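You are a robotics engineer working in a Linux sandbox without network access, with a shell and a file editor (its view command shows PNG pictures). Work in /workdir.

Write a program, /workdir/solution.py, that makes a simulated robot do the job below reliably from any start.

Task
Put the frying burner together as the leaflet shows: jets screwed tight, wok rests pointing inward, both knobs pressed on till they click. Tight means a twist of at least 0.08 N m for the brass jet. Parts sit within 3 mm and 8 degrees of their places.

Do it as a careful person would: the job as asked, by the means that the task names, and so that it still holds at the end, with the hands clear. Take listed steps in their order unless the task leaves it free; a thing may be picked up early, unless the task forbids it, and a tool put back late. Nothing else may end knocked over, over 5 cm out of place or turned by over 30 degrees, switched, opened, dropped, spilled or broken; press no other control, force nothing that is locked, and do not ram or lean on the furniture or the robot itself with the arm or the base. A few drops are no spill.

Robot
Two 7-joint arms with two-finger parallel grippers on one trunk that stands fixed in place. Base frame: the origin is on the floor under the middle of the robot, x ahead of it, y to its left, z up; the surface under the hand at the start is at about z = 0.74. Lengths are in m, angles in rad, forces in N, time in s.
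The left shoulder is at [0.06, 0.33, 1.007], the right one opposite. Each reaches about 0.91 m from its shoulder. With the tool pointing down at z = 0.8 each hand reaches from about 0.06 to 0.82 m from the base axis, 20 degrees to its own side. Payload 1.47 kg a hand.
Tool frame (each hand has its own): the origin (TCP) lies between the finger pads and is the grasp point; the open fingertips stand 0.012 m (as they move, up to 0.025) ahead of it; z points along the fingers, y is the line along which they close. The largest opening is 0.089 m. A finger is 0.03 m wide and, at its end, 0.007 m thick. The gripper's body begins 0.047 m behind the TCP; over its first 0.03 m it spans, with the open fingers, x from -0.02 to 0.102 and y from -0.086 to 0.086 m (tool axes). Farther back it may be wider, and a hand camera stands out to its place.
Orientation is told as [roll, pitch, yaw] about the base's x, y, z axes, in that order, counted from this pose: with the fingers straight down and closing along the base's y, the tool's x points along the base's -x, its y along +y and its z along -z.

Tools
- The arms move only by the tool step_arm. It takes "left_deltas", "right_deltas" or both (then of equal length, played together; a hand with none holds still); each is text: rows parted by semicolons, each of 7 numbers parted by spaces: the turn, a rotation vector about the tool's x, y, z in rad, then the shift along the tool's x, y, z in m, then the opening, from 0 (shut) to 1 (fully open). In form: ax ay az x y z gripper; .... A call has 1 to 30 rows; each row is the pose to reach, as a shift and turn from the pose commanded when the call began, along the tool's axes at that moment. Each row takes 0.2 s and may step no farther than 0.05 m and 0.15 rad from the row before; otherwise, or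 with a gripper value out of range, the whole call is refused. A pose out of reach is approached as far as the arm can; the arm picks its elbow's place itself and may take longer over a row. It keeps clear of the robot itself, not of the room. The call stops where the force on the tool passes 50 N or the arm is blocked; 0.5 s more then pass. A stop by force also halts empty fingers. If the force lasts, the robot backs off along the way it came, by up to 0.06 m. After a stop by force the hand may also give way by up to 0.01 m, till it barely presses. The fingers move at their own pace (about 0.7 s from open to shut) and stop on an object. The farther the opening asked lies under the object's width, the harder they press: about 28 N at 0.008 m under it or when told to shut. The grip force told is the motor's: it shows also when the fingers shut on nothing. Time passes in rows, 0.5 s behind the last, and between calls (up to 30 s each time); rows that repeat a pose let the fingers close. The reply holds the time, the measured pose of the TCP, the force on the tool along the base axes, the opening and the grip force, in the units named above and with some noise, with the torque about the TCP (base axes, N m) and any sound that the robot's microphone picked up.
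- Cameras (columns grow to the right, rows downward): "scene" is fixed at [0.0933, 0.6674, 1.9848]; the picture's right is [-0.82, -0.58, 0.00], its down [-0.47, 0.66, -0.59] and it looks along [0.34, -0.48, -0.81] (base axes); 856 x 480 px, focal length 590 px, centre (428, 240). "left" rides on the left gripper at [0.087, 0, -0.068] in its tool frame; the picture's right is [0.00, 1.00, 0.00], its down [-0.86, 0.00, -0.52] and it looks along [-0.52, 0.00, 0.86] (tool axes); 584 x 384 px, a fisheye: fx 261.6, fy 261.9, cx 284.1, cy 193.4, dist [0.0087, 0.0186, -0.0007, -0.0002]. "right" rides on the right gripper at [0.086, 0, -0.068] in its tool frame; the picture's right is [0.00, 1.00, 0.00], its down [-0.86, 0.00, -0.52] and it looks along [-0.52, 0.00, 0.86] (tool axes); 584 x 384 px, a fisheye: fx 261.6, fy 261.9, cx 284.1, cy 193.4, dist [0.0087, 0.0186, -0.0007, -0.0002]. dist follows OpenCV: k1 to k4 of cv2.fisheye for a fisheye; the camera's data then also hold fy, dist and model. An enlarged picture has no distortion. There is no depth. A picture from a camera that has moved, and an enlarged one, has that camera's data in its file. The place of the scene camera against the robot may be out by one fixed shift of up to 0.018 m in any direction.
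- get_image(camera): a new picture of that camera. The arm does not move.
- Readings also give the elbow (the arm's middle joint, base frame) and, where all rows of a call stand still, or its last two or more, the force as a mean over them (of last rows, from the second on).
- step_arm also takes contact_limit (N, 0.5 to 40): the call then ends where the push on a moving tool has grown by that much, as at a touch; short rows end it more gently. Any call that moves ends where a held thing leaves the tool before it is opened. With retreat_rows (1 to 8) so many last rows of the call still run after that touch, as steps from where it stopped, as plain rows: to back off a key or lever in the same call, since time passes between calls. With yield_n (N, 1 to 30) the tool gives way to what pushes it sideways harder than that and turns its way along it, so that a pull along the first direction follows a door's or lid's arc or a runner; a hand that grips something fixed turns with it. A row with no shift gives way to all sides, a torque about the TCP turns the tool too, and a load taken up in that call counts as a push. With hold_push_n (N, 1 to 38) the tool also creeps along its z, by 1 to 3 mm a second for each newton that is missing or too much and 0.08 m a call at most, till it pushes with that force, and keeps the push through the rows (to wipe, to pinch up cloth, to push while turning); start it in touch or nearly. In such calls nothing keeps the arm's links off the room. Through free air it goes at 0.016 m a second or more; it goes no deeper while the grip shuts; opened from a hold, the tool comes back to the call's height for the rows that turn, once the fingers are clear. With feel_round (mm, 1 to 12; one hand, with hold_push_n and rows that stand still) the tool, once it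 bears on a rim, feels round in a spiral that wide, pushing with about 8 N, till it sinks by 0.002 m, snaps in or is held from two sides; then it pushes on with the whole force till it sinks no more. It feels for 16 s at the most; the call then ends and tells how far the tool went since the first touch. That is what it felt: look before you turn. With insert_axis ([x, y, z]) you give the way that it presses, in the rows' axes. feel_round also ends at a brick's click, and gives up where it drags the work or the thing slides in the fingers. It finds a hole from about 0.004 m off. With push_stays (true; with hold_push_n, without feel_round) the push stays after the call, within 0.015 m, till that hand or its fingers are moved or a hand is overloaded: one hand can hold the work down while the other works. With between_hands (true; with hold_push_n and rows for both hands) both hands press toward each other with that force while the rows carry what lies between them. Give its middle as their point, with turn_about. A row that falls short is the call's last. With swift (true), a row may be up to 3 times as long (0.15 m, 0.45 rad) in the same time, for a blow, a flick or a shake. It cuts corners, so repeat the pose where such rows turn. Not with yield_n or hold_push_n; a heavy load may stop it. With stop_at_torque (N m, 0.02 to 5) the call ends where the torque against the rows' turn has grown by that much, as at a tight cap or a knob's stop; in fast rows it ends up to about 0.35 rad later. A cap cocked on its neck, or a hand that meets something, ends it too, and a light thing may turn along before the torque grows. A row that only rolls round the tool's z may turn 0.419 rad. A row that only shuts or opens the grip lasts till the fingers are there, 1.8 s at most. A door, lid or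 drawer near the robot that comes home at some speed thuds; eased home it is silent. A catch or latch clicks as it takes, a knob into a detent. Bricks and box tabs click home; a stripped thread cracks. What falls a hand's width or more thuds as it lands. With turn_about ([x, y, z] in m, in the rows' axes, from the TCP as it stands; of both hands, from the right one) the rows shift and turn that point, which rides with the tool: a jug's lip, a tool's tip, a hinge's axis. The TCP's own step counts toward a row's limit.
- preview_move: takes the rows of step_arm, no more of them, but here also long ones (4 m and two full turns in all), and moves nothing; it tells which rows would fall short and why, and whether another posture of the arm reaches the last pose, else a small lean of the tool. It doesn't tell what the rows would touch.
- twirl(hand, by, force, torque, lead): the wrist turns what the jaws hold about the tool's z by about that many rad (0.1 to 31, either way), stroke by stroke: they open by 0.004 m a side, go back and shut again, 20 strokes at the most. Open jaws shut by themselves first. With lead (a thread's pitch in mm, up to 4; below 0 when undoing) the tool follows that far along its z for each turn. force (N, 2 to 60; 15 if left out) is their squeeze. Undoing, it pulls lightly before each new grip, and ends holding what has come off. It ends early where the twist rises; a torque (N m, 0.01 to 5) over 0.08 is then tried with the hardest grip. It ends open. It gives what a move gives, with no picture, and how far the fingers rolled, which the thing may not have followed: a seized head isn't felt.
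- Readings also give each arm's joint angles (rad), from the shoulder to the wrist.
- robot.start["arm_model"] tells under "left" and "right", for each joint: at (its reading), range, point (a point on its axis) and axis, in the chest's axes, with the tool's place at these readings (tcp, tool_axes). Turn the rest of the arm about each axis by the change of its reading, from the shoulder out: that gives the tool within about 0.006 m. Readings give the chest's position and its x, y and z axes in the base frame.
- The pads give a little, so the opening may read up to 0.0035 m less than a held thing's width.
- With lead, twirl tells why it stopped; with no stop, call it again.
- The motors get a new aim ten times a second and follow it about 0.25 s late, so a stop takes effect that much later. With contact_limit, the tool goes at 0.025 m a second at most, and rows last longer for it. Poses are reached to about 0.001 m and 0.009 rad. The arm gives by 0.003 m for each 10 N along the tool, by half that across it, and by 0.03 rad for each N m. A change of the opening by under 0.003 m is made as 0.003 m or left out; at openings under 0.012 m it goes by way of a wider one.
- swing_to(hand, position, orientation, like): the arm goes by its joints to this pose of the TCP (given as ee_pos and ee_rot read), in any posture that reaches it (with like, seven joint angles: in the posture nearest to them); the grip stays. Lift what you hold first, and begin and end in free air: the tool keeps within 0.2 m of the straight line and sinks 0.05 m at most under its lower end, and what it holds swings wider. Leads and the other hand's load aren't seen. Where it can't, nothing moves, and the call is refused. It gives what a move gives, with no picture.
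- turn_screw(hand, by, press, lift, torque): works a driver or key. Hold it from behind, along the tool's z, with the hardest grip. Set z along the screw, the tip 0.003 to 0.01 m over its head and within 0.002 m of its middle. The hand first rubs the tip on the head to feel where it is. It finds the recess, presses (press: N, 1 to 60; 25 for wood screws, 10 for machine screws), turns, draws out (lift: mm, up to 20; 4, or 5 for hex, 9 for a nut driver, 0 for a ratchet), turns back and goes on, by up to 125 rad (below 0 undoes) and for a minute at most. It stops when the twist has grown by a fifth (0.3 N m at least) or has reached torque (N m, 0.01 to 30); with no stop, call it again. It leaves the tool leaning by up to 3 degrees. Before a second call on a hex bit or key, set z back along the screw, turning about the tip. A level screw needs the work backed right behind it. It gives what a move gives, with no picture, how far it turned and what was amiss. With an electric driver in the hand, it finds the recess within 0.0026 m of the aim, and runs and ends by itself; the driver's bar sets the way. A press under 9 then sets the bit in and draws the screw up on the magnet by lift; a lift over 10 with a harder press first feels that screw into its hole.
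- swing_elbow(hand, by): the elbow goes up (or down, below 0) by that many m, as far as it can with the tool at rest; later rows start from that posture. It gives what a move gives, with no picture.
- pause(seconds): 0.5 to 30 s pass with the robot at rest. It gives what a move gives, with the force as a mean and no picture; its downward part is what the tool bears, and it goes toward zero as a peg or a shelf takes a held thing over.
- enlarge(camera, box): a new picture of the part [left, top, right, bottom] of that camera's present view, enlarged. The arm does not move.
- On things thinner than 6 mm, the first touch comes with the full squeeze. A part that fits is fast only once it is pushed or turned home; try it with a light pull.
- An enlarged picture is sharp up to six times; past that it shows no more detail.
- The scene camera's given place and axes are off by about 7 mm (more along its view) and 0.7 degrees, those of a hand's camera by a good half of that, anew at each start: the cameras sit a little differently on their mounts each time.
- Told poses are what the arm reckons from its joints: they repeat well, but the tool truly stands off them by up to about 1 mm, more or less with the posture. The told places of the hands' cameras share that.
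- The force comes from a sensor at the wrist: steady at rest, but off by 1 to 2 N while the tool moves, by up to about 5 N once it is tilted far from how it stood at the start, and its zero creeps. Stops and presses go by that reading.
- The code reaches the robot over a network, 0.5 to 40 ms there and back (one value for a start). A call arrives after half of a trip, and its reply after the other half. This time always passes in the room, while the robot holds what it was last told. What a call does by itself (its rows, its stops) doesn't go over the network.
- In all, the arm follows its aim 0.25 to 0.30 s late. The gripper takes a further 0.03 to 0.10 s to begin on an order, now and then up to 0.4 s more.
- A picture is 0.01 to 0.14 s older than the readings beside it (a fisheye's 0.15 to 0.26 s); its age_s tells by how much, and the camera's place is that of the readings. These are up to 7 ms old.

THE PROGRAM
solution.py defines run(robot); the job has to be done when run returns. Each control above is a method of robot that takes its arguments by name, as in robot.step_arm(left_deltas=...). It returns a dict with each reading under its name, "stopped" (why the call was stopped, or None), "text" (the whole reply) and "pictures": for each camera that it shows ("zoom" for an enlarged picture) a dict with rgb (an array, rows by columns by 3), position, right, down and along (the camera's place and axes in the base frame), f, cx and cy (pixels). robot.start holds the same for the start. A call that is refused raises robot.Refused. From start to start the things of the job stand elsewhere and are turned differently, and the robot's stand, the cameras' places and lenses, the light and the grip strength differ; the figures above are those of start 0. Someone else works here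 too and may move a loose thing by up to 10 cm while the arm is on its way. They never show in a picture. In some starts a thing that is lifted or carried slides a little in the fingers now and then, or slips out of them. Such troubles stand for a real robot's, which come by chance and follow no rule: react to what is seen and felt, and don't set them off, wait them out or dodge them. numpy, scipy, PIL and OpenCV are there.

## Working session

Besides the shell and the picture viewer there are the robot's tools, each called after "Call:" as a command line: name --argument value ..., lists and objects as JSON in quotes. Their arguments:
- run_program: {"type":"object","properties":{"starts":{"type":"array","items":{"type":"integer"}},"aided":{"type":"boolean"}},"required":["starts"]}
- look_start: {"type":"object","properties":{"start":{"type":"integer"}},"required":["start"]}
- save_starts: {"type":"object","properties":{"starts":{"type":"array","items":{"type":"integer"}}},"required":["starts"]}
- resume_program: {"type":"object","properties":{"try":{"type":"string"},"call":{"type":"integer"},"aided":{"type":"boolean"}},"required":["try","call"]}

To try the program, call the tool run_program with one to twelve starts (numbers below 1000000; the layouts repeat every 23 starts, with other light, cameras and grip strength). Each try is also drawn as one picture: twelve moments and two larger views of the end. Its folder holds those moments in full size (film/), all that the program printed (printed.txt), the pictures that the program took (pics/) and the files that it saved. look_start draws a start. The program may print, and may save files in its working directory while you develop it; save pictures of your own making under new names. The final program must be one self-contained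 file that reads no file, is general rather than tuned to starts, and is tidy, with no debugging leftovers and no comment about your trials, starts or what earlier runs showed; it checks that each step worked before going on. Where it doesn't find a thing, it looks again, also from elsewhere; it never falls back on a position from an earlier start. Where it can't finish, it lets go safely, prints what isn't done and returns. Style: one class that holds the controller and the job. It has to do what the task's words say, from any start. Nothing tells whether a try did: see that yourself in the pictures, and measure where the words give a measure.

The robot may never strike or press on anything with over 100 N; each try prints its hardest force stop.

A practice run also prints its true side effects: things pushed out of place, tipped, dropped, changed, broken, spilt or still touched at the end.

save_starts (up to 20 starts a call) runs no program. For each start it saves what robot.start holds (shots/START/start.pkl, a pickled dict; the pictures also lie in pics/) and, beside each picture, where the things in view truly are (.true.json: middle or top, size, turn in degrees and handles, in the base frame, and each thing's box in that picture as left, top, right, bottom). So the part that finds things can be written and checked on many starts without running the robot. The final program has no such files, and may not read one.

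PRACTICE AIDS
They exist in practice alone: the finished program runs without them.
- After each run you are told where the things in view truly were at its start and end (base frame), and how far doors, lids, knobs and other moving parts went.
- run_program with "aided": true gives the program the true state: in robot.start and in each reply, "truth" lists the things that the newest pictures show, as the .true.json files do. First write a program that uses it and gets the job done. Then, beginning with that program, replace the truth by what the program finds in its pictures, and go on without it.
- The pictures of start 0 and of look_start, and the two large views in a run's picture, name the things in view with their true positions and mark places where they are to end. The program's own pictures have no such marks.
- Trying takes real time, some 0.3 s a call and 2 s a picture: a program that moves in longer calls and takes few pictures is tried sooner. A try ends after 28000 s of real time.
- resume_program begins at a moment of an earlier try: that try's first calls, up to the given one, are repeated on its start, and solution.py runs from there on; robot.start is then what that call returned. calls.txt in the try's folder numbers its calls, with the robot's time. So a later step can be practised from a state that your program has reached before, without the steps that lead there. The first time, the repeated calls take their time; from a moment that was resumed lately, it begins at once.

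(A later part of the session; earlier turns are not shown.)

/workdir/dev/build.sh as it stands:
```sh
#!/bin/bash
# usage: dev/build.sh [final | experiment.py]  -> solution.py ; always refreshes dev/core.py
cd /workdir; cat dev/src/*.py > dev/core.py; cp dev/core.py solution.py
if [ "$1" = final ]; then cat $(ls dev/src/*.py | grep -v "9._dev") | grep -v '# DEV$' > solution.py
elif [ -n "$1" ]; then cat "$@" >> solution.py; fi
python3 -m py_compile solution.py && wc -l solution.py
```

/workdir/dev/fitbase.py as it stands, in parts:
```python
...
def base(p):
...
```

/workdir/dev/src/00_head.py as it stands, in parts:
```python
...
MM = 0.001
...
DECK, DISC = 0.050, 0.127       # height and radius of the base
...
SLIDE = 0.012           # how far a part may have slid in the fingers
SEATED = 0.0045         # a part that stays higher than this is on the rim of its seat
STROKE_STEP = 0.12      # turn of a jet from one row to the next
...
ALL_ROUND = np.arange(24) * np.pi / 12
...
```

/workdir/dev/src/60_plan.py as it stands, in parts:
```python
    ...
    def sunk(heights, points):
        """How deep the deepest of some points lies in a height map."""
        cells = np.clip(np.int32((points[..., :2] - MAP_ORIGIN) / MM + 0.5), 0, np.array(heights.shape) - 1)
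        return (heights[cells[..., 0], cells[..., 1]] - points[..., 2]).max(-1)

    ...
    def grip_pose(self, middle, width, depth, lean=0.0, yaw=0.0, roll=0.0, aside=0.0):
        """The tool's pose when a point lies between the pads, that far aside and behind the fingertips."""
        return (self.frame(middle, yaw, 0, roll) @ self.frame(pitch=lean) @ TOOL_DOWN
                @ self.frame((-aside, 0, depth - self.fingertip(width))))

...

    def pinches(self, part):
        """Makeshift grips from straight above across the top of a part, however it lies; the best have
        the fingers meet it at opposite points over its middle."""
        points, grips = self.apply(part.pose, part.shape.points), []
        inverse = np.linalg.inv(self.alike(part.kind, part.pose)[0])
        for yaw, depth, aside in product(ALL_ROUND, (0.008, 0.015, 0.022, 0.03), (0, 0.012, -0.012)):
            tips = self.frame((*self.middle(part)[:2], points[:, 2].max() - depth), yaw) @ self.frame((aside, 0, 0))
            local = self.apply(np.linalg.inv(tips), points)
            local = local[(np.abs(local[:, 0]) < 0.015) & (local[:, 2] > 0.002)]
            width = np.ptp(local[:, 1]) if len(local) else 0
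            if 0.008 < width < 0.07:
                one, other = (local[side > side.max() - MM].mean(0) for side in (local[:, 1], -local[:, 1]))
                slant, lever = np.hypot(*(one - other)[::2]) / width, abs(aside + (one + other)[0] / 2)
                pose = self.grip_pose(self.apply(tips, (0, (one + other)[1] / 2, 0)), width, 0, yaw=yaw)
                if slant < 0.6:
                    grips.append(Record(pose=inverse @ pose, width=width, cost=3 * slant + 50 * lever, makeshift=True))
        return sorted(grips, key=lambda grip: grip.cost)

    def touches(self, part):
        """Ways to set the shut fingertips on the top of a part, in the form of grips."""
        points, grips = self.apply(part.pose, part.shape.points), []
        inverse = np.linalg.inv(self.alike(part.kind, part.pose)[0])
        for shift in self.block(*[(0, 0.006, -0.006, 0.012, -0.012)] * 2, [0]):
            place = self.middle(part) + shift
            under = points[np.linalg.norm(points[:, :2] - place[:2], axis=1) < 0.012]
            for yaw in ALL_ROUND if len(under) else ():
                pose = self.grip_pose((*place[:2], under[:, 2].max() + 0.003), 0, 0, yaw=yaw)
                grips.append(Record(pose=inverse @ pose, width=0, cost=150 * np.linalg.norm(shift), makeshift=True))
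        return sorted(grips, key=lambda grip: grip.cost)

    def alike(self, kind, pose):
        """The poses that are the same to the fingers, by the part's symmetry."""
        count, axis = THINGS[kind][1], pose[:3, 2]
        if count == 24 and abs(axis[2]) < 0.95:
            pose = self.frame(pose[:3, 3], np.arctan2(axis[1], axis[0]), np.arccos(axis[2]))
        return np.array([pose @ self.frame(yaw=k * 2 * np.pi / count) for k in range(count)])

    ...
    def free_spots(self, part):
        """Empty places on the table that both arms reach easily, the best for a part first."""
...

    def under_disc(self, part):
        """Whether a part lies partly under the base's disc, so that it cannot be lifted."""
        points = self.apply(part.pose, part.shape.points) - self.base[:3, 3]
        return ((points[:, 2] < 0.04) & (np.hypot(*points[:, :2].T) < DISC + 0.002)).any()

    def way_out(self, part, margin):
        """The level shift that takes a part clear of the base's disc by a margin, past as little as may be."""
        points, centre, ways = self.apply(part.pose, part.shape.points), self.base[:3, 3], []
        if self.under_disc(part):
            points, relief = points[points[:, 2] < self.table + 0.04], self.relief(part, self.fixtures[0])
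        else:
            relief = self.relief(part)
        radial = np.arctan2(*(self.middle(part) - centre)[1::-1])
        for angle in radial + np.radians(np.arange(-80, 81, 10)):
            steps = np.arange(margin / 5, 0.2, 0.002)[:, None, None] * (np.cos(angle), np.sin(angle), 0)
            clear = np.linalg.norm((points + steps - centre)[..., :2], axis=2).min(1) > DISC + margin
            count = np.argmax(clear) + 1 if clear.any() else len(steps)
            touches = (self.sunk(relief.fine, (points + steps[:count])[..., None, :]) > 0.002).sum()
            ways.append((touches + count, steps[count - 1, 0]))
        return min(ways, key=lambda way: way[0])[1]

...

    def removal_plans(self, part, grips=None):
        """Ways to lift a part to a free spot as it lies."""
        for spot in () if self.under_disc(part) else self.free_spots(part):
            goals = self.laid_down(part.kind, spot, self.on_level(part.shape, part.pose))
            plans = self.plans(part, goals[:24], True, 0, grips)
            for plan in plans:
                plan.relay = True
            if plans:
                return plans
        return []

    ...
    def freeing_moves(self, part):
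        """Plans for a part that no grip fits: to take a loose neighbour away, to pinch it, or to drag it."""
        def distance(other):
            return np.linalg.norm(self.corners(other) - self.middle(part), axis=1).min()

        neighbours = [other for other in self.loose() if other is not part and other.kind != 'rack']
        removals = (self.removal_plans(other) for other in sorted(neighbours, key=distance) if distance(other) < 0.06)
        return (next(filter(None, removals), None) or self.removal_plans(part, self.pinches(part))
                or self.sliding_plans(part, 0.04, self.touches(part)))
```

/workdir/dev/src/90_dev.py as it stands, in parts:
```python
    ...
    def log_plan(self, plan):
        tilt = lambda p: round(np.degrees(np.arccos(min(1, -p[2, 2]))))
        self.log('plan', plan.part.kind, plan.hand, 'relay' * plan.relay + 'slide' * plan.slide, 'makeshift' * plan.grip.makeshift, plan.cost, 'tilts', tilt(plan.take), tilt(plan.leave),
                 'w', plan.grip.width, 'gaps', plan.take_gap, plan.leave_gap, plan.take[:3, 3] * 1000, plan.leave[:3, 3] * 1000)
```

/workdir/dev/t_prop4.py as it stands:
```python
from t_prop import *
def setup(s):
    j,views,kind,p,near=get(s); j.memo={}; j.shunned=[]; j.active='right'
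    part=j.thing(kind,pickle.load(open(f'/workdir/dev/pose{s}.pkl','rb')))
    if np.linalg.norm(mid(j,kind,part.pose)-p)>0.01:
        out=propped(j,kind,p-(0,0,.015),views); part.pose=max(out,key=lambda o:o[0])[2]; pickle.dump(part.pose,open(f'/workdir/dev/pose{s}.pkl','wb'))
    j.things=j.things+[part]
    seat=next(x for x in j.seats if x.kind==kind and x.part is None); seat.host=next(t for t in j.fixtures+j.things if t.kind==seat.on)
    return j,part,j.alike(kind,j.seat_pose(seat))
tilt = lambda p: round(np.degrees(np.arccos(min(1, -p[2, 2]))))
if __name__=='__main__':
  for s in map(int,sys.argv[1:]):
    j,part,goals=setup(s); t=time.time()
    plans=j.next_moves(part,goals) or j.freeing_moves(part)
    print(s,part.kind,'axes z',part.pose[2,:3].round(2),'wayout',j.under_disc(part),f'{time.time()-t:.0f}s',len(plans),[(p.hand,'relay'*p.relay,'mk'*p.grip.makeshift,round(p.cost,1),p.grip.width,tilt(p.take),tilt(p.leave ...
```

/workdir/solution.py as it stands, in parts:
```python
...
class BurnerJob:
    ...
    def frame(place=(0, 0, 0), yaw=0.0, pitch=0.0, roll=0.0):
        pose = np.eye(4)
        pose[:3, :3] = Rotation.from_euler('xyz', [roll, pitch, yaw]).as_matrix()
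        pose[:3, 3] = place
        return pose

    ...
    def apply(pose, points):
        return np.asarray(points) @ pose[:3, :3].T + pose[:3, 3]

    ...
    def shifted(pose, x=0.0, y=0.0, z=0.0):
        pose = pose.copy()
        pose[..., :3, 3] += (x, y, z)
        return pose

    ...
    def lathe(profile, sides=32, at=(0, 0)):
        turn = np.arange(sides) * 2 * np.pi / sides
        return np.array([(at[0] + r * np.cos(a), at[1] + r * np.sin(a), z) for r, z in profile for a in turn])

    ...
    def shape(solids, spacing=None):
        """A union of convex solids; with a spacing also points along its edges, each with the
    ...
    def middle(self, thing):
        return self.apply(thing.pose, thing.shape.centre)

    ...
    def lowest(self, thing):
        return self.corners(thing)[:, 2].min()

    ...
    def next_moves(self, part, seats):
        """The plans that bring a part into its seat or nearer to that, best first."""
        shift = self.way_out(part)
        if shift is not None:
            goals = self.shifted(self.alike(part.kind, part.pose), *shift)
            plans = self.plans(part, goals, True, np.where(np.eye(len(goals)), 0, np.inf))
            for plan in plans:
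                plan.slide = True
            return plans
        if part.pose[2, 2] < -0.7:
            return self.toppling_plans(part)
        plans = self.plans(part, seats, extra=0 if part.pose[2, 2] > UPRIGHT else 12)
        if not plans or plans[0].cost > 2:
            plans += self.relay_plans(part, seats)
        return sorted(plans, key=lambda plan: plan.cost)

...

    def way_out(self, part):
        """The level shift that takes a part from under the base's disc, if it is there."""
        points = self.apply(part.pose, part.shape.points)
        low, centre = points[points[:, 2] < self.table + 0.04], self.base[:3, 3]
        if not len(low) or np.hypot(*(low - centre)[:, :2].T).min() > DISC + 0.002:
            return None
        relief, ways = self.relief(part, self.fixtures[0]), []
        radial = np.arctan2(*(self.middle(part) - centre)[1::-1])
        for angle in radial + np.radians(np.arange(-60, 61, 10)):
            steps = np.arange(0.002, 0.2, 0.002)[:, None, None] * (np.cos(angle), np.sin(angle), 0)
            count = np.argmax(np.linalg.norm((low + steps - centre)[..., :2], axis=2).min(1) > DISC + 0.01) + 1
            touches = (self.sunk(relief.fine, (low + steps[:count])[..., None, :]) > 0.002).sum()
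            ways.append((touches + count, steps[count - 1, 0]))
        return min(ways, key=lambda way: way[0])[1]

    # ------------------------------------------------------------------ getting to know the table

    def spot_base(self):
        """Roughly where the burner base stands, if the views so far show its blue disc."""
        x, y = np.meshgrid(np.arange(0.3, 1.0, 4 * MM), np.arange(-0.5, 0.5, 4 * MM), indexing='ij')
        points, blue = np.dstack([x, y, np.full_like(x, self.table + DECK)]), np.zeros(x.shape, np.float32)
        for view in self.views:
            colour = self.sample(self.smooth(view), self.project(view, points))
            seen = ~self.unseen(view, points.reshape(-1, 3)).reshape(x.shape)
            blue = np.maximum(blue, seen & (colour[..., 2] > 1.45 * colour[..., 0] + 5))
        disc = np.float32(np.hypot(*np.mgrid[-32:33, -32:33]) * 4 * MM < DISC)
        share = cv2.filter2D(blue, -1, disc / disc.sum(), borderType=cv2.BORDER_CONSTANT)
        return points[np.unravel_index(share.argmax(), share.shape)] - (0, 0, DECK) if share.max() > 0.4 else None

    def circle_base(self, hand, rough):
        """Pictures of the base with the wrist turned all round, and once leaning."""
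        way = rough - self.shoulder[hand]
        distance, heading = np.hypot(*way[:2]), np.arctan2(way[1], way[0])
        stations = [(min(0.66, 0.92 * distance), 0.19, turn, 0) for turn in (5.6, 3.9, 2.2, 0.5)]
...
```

```bash
cd /workdir/dev/src; python3 - <<'EOF'
def sub(f, old, new):
    s=open(f).read(); assert s.count(old)==1,(f,old,s.count(old)); open(f,'w').write(s.replace(old,new))
s=open('60_plan.py').read()
a=s.index('    def pinches('); b=s.index('    def touches(')
s=s[:a]+'''    def pinches(self, part):
        """Makeshift grips from straight above across a part, however it lies; the best meet it at
        opposite points, on steep faces and over its middle."""
        points, grips = self.apply(part.pose, part.shape.points), []
        inverse = np.linalg.inv(self.alike(part.kind, part.pose)[0])
        for yaw, depth, aside in product(ALL_ROUND, np.arange(0.01, 0.04, 0.005), (0, 0.012, -0.012)):
            tips = self.frame((*self.middle(part)[:2], points[:, 2].max() - depth), yaw) @ self.frame((aside, 0, 0))
            local = self.apply(np.linalg.inv(tips), points)
            held, upper = (local[(np.abs(local[:, 0]) < 0.015) & (local[:, 2] > level)] for level in (0.001, 0.007))
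            if len(upper) and 0.008 < np.ptp(held[:, 1]) < 0.07:
                width, centre = np.ptp(held[:, 1]), (0, (held[:, 1].min() + held[:, 1].max()) / 2, 0)
                one, other = (held[side > side.max() - MM].mean(0) for side in (held[:, 1], -held[:, 1]))
                slant = max(np.hypot(*(one - other)[::2]) / width, (width - np.ptp(upper[:, 1])) / 0.012)
                lever = np.hypot(*((one + other) / 2 + (aside, 0, 0))[:2])
                pose = inverse @ self.grip_pose(self.apply(tips, centre), width, 0, yaw=yaw)
                if slant < 0.6:
                    grips.append(Record(pose=pose, width=width, cost=3 * slant + 50 * lever, makeshift=True))
        return sorted(grips, key=lambda grip: grip.cost)

'''+s[b:]
a=s.index('    def under_disc('); b=s.index('    def removal_plans(')
s=s[:a]+'''    def way_out(self, part):
        """The level shift that takes a part from under the base's disc, if it is there."""
        points = self.apply(part.pose, part.shape.points)
        low, centre = points[points[:, 2] < self.table + 0.04], self.base[:3, 3]
        if not len(low) or np.hypot(*(low - centre)[:, :2].T).min() > DISC + 0.002:
            return None
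        relief, ways = self.relief(part, self.fixtures[0]), []
        radial = np.arctan2(*(self.middle(part) - centre)[1::-1])
        for angle in radial + np.radians(np.arange(-60, 61, 10)):
            steps = np.arange(0.002, 0.2, 0.002)[:, None, None] * (np.cos(angle), np.sin(angle), 0)
            count = np.argmax(np.linalg.norm((low + steps - centre)[..., :2], axis=2).min(1) > DISC + 0.01) + 1
            touches = (self.sunk(relief.fine, (low + steps[:count])[..., None, :]) > 0.002).sum()
            ways.append((touches + count, steps[count - 1, 0]))
        return min(ways, key=lambda way: way[0])[1]

    def sliding_plans(self, part, shift, grips=None):
        """Ways to slide a part by a level shift."""
        goals = self.shifted(self.alike(part.kind, part.pose), *shift)
        plans = self.plans(part, goals, True, np.where(np.eye(len(goals)), 0, np.inf), grips)
        for plan in plans:
            plan.slide = True
        return plans

    def dragging_plans(self, part):
        """Ways to drag a part toward open ground, past as little as may be."""
        heights, shifts, touches = self.relief(part).fine, self.lathe([(DRAG, 0)], 24), self.touches(part)
        room = cv2.distanceTransform(np.uint8(heights < self.lowest(part) + 0.007), cv2.DIST_L2, 3) * MM
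        paths = self.apply(part.pose, part.shape.points) + np.linspace(0.1, 1, 10)[:, None, None, None] * shifts[:, None]
        blocked = (self.sunk(heights, paths[..., None, :]) > 0.002).mean((0, 2))
        costs = 0.3 * blocked - self.sunk(room, (*self.middle(part)[:2], 0) + shifts[:, None])
        return next(filter(None, (self.sliding_plans(part, shifts[k], touches) for k in costs.argsort()[:5])), [])

'''+s[b:]
open('60_plan.py','w').write(s)
sub('60_plan.py','for spot in () if self.under_disc(part) else self.free_spots(part):','for spot in self.free_spots(part) if self.way_out(part) is None else ():')
sub('60_plan.py','''        if self.under_disc(part):
            return self.sliding_plans(part, 0.01)
''','''        shift = self.way_out(part)
        if shift is not None:
            return self.sliding_plans(part, shift)
''')
sub('60_plan.py','or self.sliding_plans(part, 0.04, self.touches(part)))','or self.dragging_plans(part))')
sub('00_head.py',"SEATED = 0.0045 ","DRAG = 0.035            # how far a part that no grip fits is dragged at a time\nSEATED = 0.0045 ")
EOF
cd /workdir; dev/build.sh; cp dev/final_0315.py solution.py; cd dev; sed -i "s/j.under_disc(part),/j.way_out(part) is not None,/" t_prop4.py
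(OMP_NUM_THREADS=1 python3 t_prop4.py 12 16 14 > /tmp/a.txt &  OMP_NUM_THREADS=1 python3 t_prop4.py 19 18 > /tmp/b.txt; wait); cat /tmp/a.txt /tmp/b.txt | sed 's/np.float64//g'; cat t_find.py t_lost.py
```

```text
2005 solution.py
12 jet axes z [-0.86 -0.4  -0.31] wayout False 2s 10 [('right', '', 'mk', (0.4), 0, 14, 14, (0.0), array([-4., -9., 39.]), array([30., 18.,  0.]))]
16 jet axes z [-0.9   0.38 -0.22] wayout True 0s 17 [('right', '', 'mk', (0.4), 0, 0, 0, (0.0), array([ 0., -0., 39.]), array([  0., -35.,   0.]))]
14 rest axes z [-0.41  0.65  0.64] wayout False 2s 14 [('right', 'relay', 'mk', (3.0), (0.020635123233717967), 0, 0, (2.54), array([-27.,  -5.,  49.]), array([-207.,  187.,  -76.]))]
19 jet axes z [-0.9   0.43 -0.04] wayout True 1s 14 [('right', '', 'mk', (0.5), 0, 0, 0, (0.0), array([-0.,  0., 37.]), array([  0., -35.,   0.]))]
18 rest axes z [-0.48  0.5  -0.72] wayout False 2s 18 [('left', 'relay', 'mk', (1.3), (0.027850103408165572), 0, 0, (1.05), array([  4., -16.,  46.]), array([-238.,   73.,  -49.]))]
from off import *
import time
np.set_printoptions(linewidth=200,suppress=True)
NAMES={'brass jet':'jet','wok rest':'rest','fibre seal':'seal','burner head':'head','flame spreader':'spreader','wind shield':'shield','red valve knob':'red knob','black valve knob':'black knob'}
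core.VERBOSE='-v' in sys.argv
for i in [int(a) for a in sys.argv[1:] if a!='-v']:
    j,d=caljob(i); t0=time.time()
    j.fixtures=[j.thing('base',j.base),j.thing('feet',j.base)]
    j.find_leaflet(j.views); L=j.fixtures[-1]; t1=time.time()
    j.find_things(j.views)
    T=truth(i); out=[]
    for t in j.things:
        c=j.apply(t.pose,(t.shape.corners.min(0)+t.shape.corners.max(0))/2)
        m=[x for x in T if NAMES[x['name']]==t.kind]
        if not m: out.append(f'{t.kind}:{t.merit:.2f}'); continue
        x=min(m,key=lambda x:np.linalg.norm(c-x['centre'])); e=np.linalg.norm(c-x['centre'])*1000
        out.append(f"{t.kind[:3]}:{t.merit:.2f}/{e:.0f}"+('!!' if e>4 else '')+('L' if t.pose[2,2]<.9 else ''))
    print(i,len(j.things),'leaf',((L.pose[:2,3]-j.base[:2,3])*1000).round(),j.yaw_of(L.pose).round(2),j.agreement(L.shape,L.pose,j.views,j.fixtures[:1]).round(2),f'{t1-t0:.0f}+{time.time()-t1:.0f}s',' '.join(out))
    0 and pickle.dump([(t.kind,t.pose) for t in j.fixtures+j.things],open(f'/workdir/dev/things{i}.pkl','wb'))
from replay import *
import time
CASE={1:('black knob',452.8,469.2,(.642,-.113,.805)),2:('rest',136,149.1,(.681,-.183,.753)),5:('spreader',237.2,251,(.523,-.221,.755)),
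      7:('rest',175.2,190.1,(.576,-.146,.758)),8:('jet',193.2,206.3,(.611,-.066,.802))}
NEAR={k:np.array(v) for k,v in {1:(.645,-.115,.8),2:(.684,-.07,.8),5:(.645,-.2,.8),7:(.623,-.015,.8),8:(.635,-.04,.8)}.items()}
def setup(s):
    kind,t0,t1,true=CASE[s]; r=Run('020',s); j=r.j
    views=[v for t in r.T[(r.T>t0)&(r.T<t1)] for v in r.views(t,.0887)[1]]
    line=[l for l in r.lines if ' things ' in l and float(l.split()[0])>t0][0]
    loose=[x.split() for x in line.split('things 17 ')[1].split('; ')][:-1]
    j.fixtures.append(j.thing('feet',j.base))
    for k,p in pickle.load(open(f'things{s}.pkl','rb')):
        if k=='leaflet': j.fixtures.append(j.thing(k,p))
        elif k in core.THINGS:
            near=any(' '.join(w for w in x if w[0].isalpha() and w!='LYING')==k and np.hypot(*(np.array([float(w) for w in x if w[-1].isdigit()][1:3])-p[:2,3]))<.012 for x in loose)
            if near or k!=kind and k in ('rest','jet'): j.things.append(j.thing(k,p))
    if kind=='jet':
        j.things=[t for t in j.things if t.kind!='jet']
        R=[p for k,p in pickle.load(open(f'things{s}.pkl','rb')) if k=='jet']; first=[l for l in r.lines if 'plan jet' in l][0]
        at=np.array(first.split('[')[1].split(']')[0].split(),float)/1000; R.sort(key=lambda p:np.linalg.norm(p[:2,3]-at[:2])); j.things+=[j.thing('jet',p) for p in R[1:]]
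    if kind=='rest':
        R=[p for k,p in pickle.load(open(f'things{s}.pkl','rb')) if k=='rest']; first=[l for l in r.lines if 'plan rest' in l][0]
        at=np.array(first.split('[')[1].split(']')[0].split(),float)/1000; R.sort(key=lambda p:np.linalg.norm(p[:2,3]-at[:2])); j.things+=[j.thing('rest',p) for p in R[1:]]
    head=None
    for seat in j.seats:
        if j.lacking(seat.kind) and seat.kind!=kind:
            t=j.thing(seat.kind,(j.base if seat.on=='base' else head.pose)@seat.pose,j.fixtures[0]); j.things.append(t)
            if seat.kind=='head': head=t
    return j,views,kind,np.array(true)
if __name__=='__main__':
  for s in map(int,sys.argv[1:]):
    j,views,kind,true=setup(s); print(s,kind,len(views),{k:j.lacking(k) for k in core.THINGS if j.lacking(k)})
    wide=views[::2]; core.VERBOSE=0; t0=time.time(); n=len(j.things)
    j.find_things(wide,(0,.05,.072),NEAR[s])
    print(round(time.time()-t0),'s',[(f.kind,round(f.merit,2),round(np.linalg.norm(j.middle(f)-true)*1000),f.pose[2,2].round(2)) for f in j.things[n:]])
    f=j.things[-1]; seat=[x for x in j.seats if x.kind==kind][0]; seat.host=[t for t in j.fixtures+j.things if t.kind==seat.on][0]
    S=j.alike(kind,j.seat_pose(seat))
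    for n in range(4):
        P=j.next_moves(f,S) or j.clearing_moves(f)
        if not P: print('NONE'); break
        p=P[0]; print('  ',p.part.kind,p.hand,p.relay,p.grip.makeshift,p.grip.width,round(p.cost,1),p.leave[:3,3].round(2))
        if not(p.relay or p.slide): break
        p.part.pose=p.leave@np.linalg.inv(p.grip.pose); p.part.pose=j.settled(p.part)
```

```bash
cd /workdir/dev; sed -i "s/j.find_things(wide,(0,.05,.072),NEAR\[s\])/j.find_things(wide,NEAR[s],kind)/; s/clearing_moves/freeing_moves/" t_lost.py
(OMP_NUM_THREADS=1 python3 t_find.py 0 1 2 3 4 5 6 7 8 9 10 11 > /tmp/a.txt 2>&1 &  OMP_NUM_THREADS=1 python3 t_lost.py 1 2 5 7 8 > /tmp/b.txt 2>&1; wait); awk '{n=gsub(/!!/,"!!"); print $1,$2,"bad:",n}' /tmp/a.txt | tr '\n' ';'; echo; sed 's/np.float64//g' /tmp/b.txt
```

```text
0 17 bad: 0;1 17 bad: 0;2 17 bad: 0;3 17 bad: 0;4 17 bad: 0;5 17 bad: 0;6 17 bad: 0;7 17 bad: 0;8 17 bad: 0;9 17 bad: 0;10 17 bad: 0;11 17 bad: 0;
1 black knob 8 {'black knob': 1}
14 s [('black knob', (0.52), 3, (0.25))]
   black knob right True False 0.034 2.7 [0.49 0.11 0.78]
   black knob left False False 0.034 0.2 [ 0.52 -0.05  0.82]
2 rest 6 {'rest': 1}
12 s [('rest', (0.46), 9, (-0.08))]
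   rest left True False 0.053700000000000005 8.4 [ 0.43 -0.18  0.8 ]
   rest left False False 0.053700000000000005 2.0 [0.77 0.1  0.86]
5 spreader 8 {'spreader': 1}
10 s [('spreader', (0.53), 4, (-1.0))]
   rest right True False 0.011800000000000001 0.5 [ 0.36 -0.1   0.81]
   spreader right True True 0.026000000000000002 5.8 [0.43 0.04 0.78]
   spreader left True False 0.05 2.1 [0.43 0.02 0.78]
   spreader right False False 0.05 0.2 [ 0.67 -0.12  0.87]
7 rest 8 {'rest': 1}
189 s [('rest', (0.53), 10, (0.09))]
   rest right True True 0.0316 11.5 [0.33 0.07 0.77]
   rest left True False 0.053700000000000005 13.3 [0.35 0.26 0.76]
   rest right True False 0.053700000000000005 6.3 [0.36 0.26 0.8 ]
   rest left False False 0.011800000000000001 1.0 [0.73 0.15 0.87]
8 jet 8 {'jet': 1}
3 s [('jet', (0.49), 1, (0.09))]
   jet right True True 0.031 10.4 [0.35 0.08 0.77]
   jet right True False 0.016 3.7 [0.34 0.1  0.77]
   jet right False False 0.016 0.4 [ 0.7  -0.    0.85]
```

```bash
cd /workdir; sed -i 's/62 \* 60/58 * 60/' dev/exp3.py; sed -i "s/'relay' \* plan.relay + 'slide' \* plan.slide/'relay' * plan.relay + 'slide' * plan.slide + 'DRAG' * (not plan.grip.width)/" dev/src/90_dev.py; dev/build.sh dev/exp3.py
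```

```text
2048 solution.py
```

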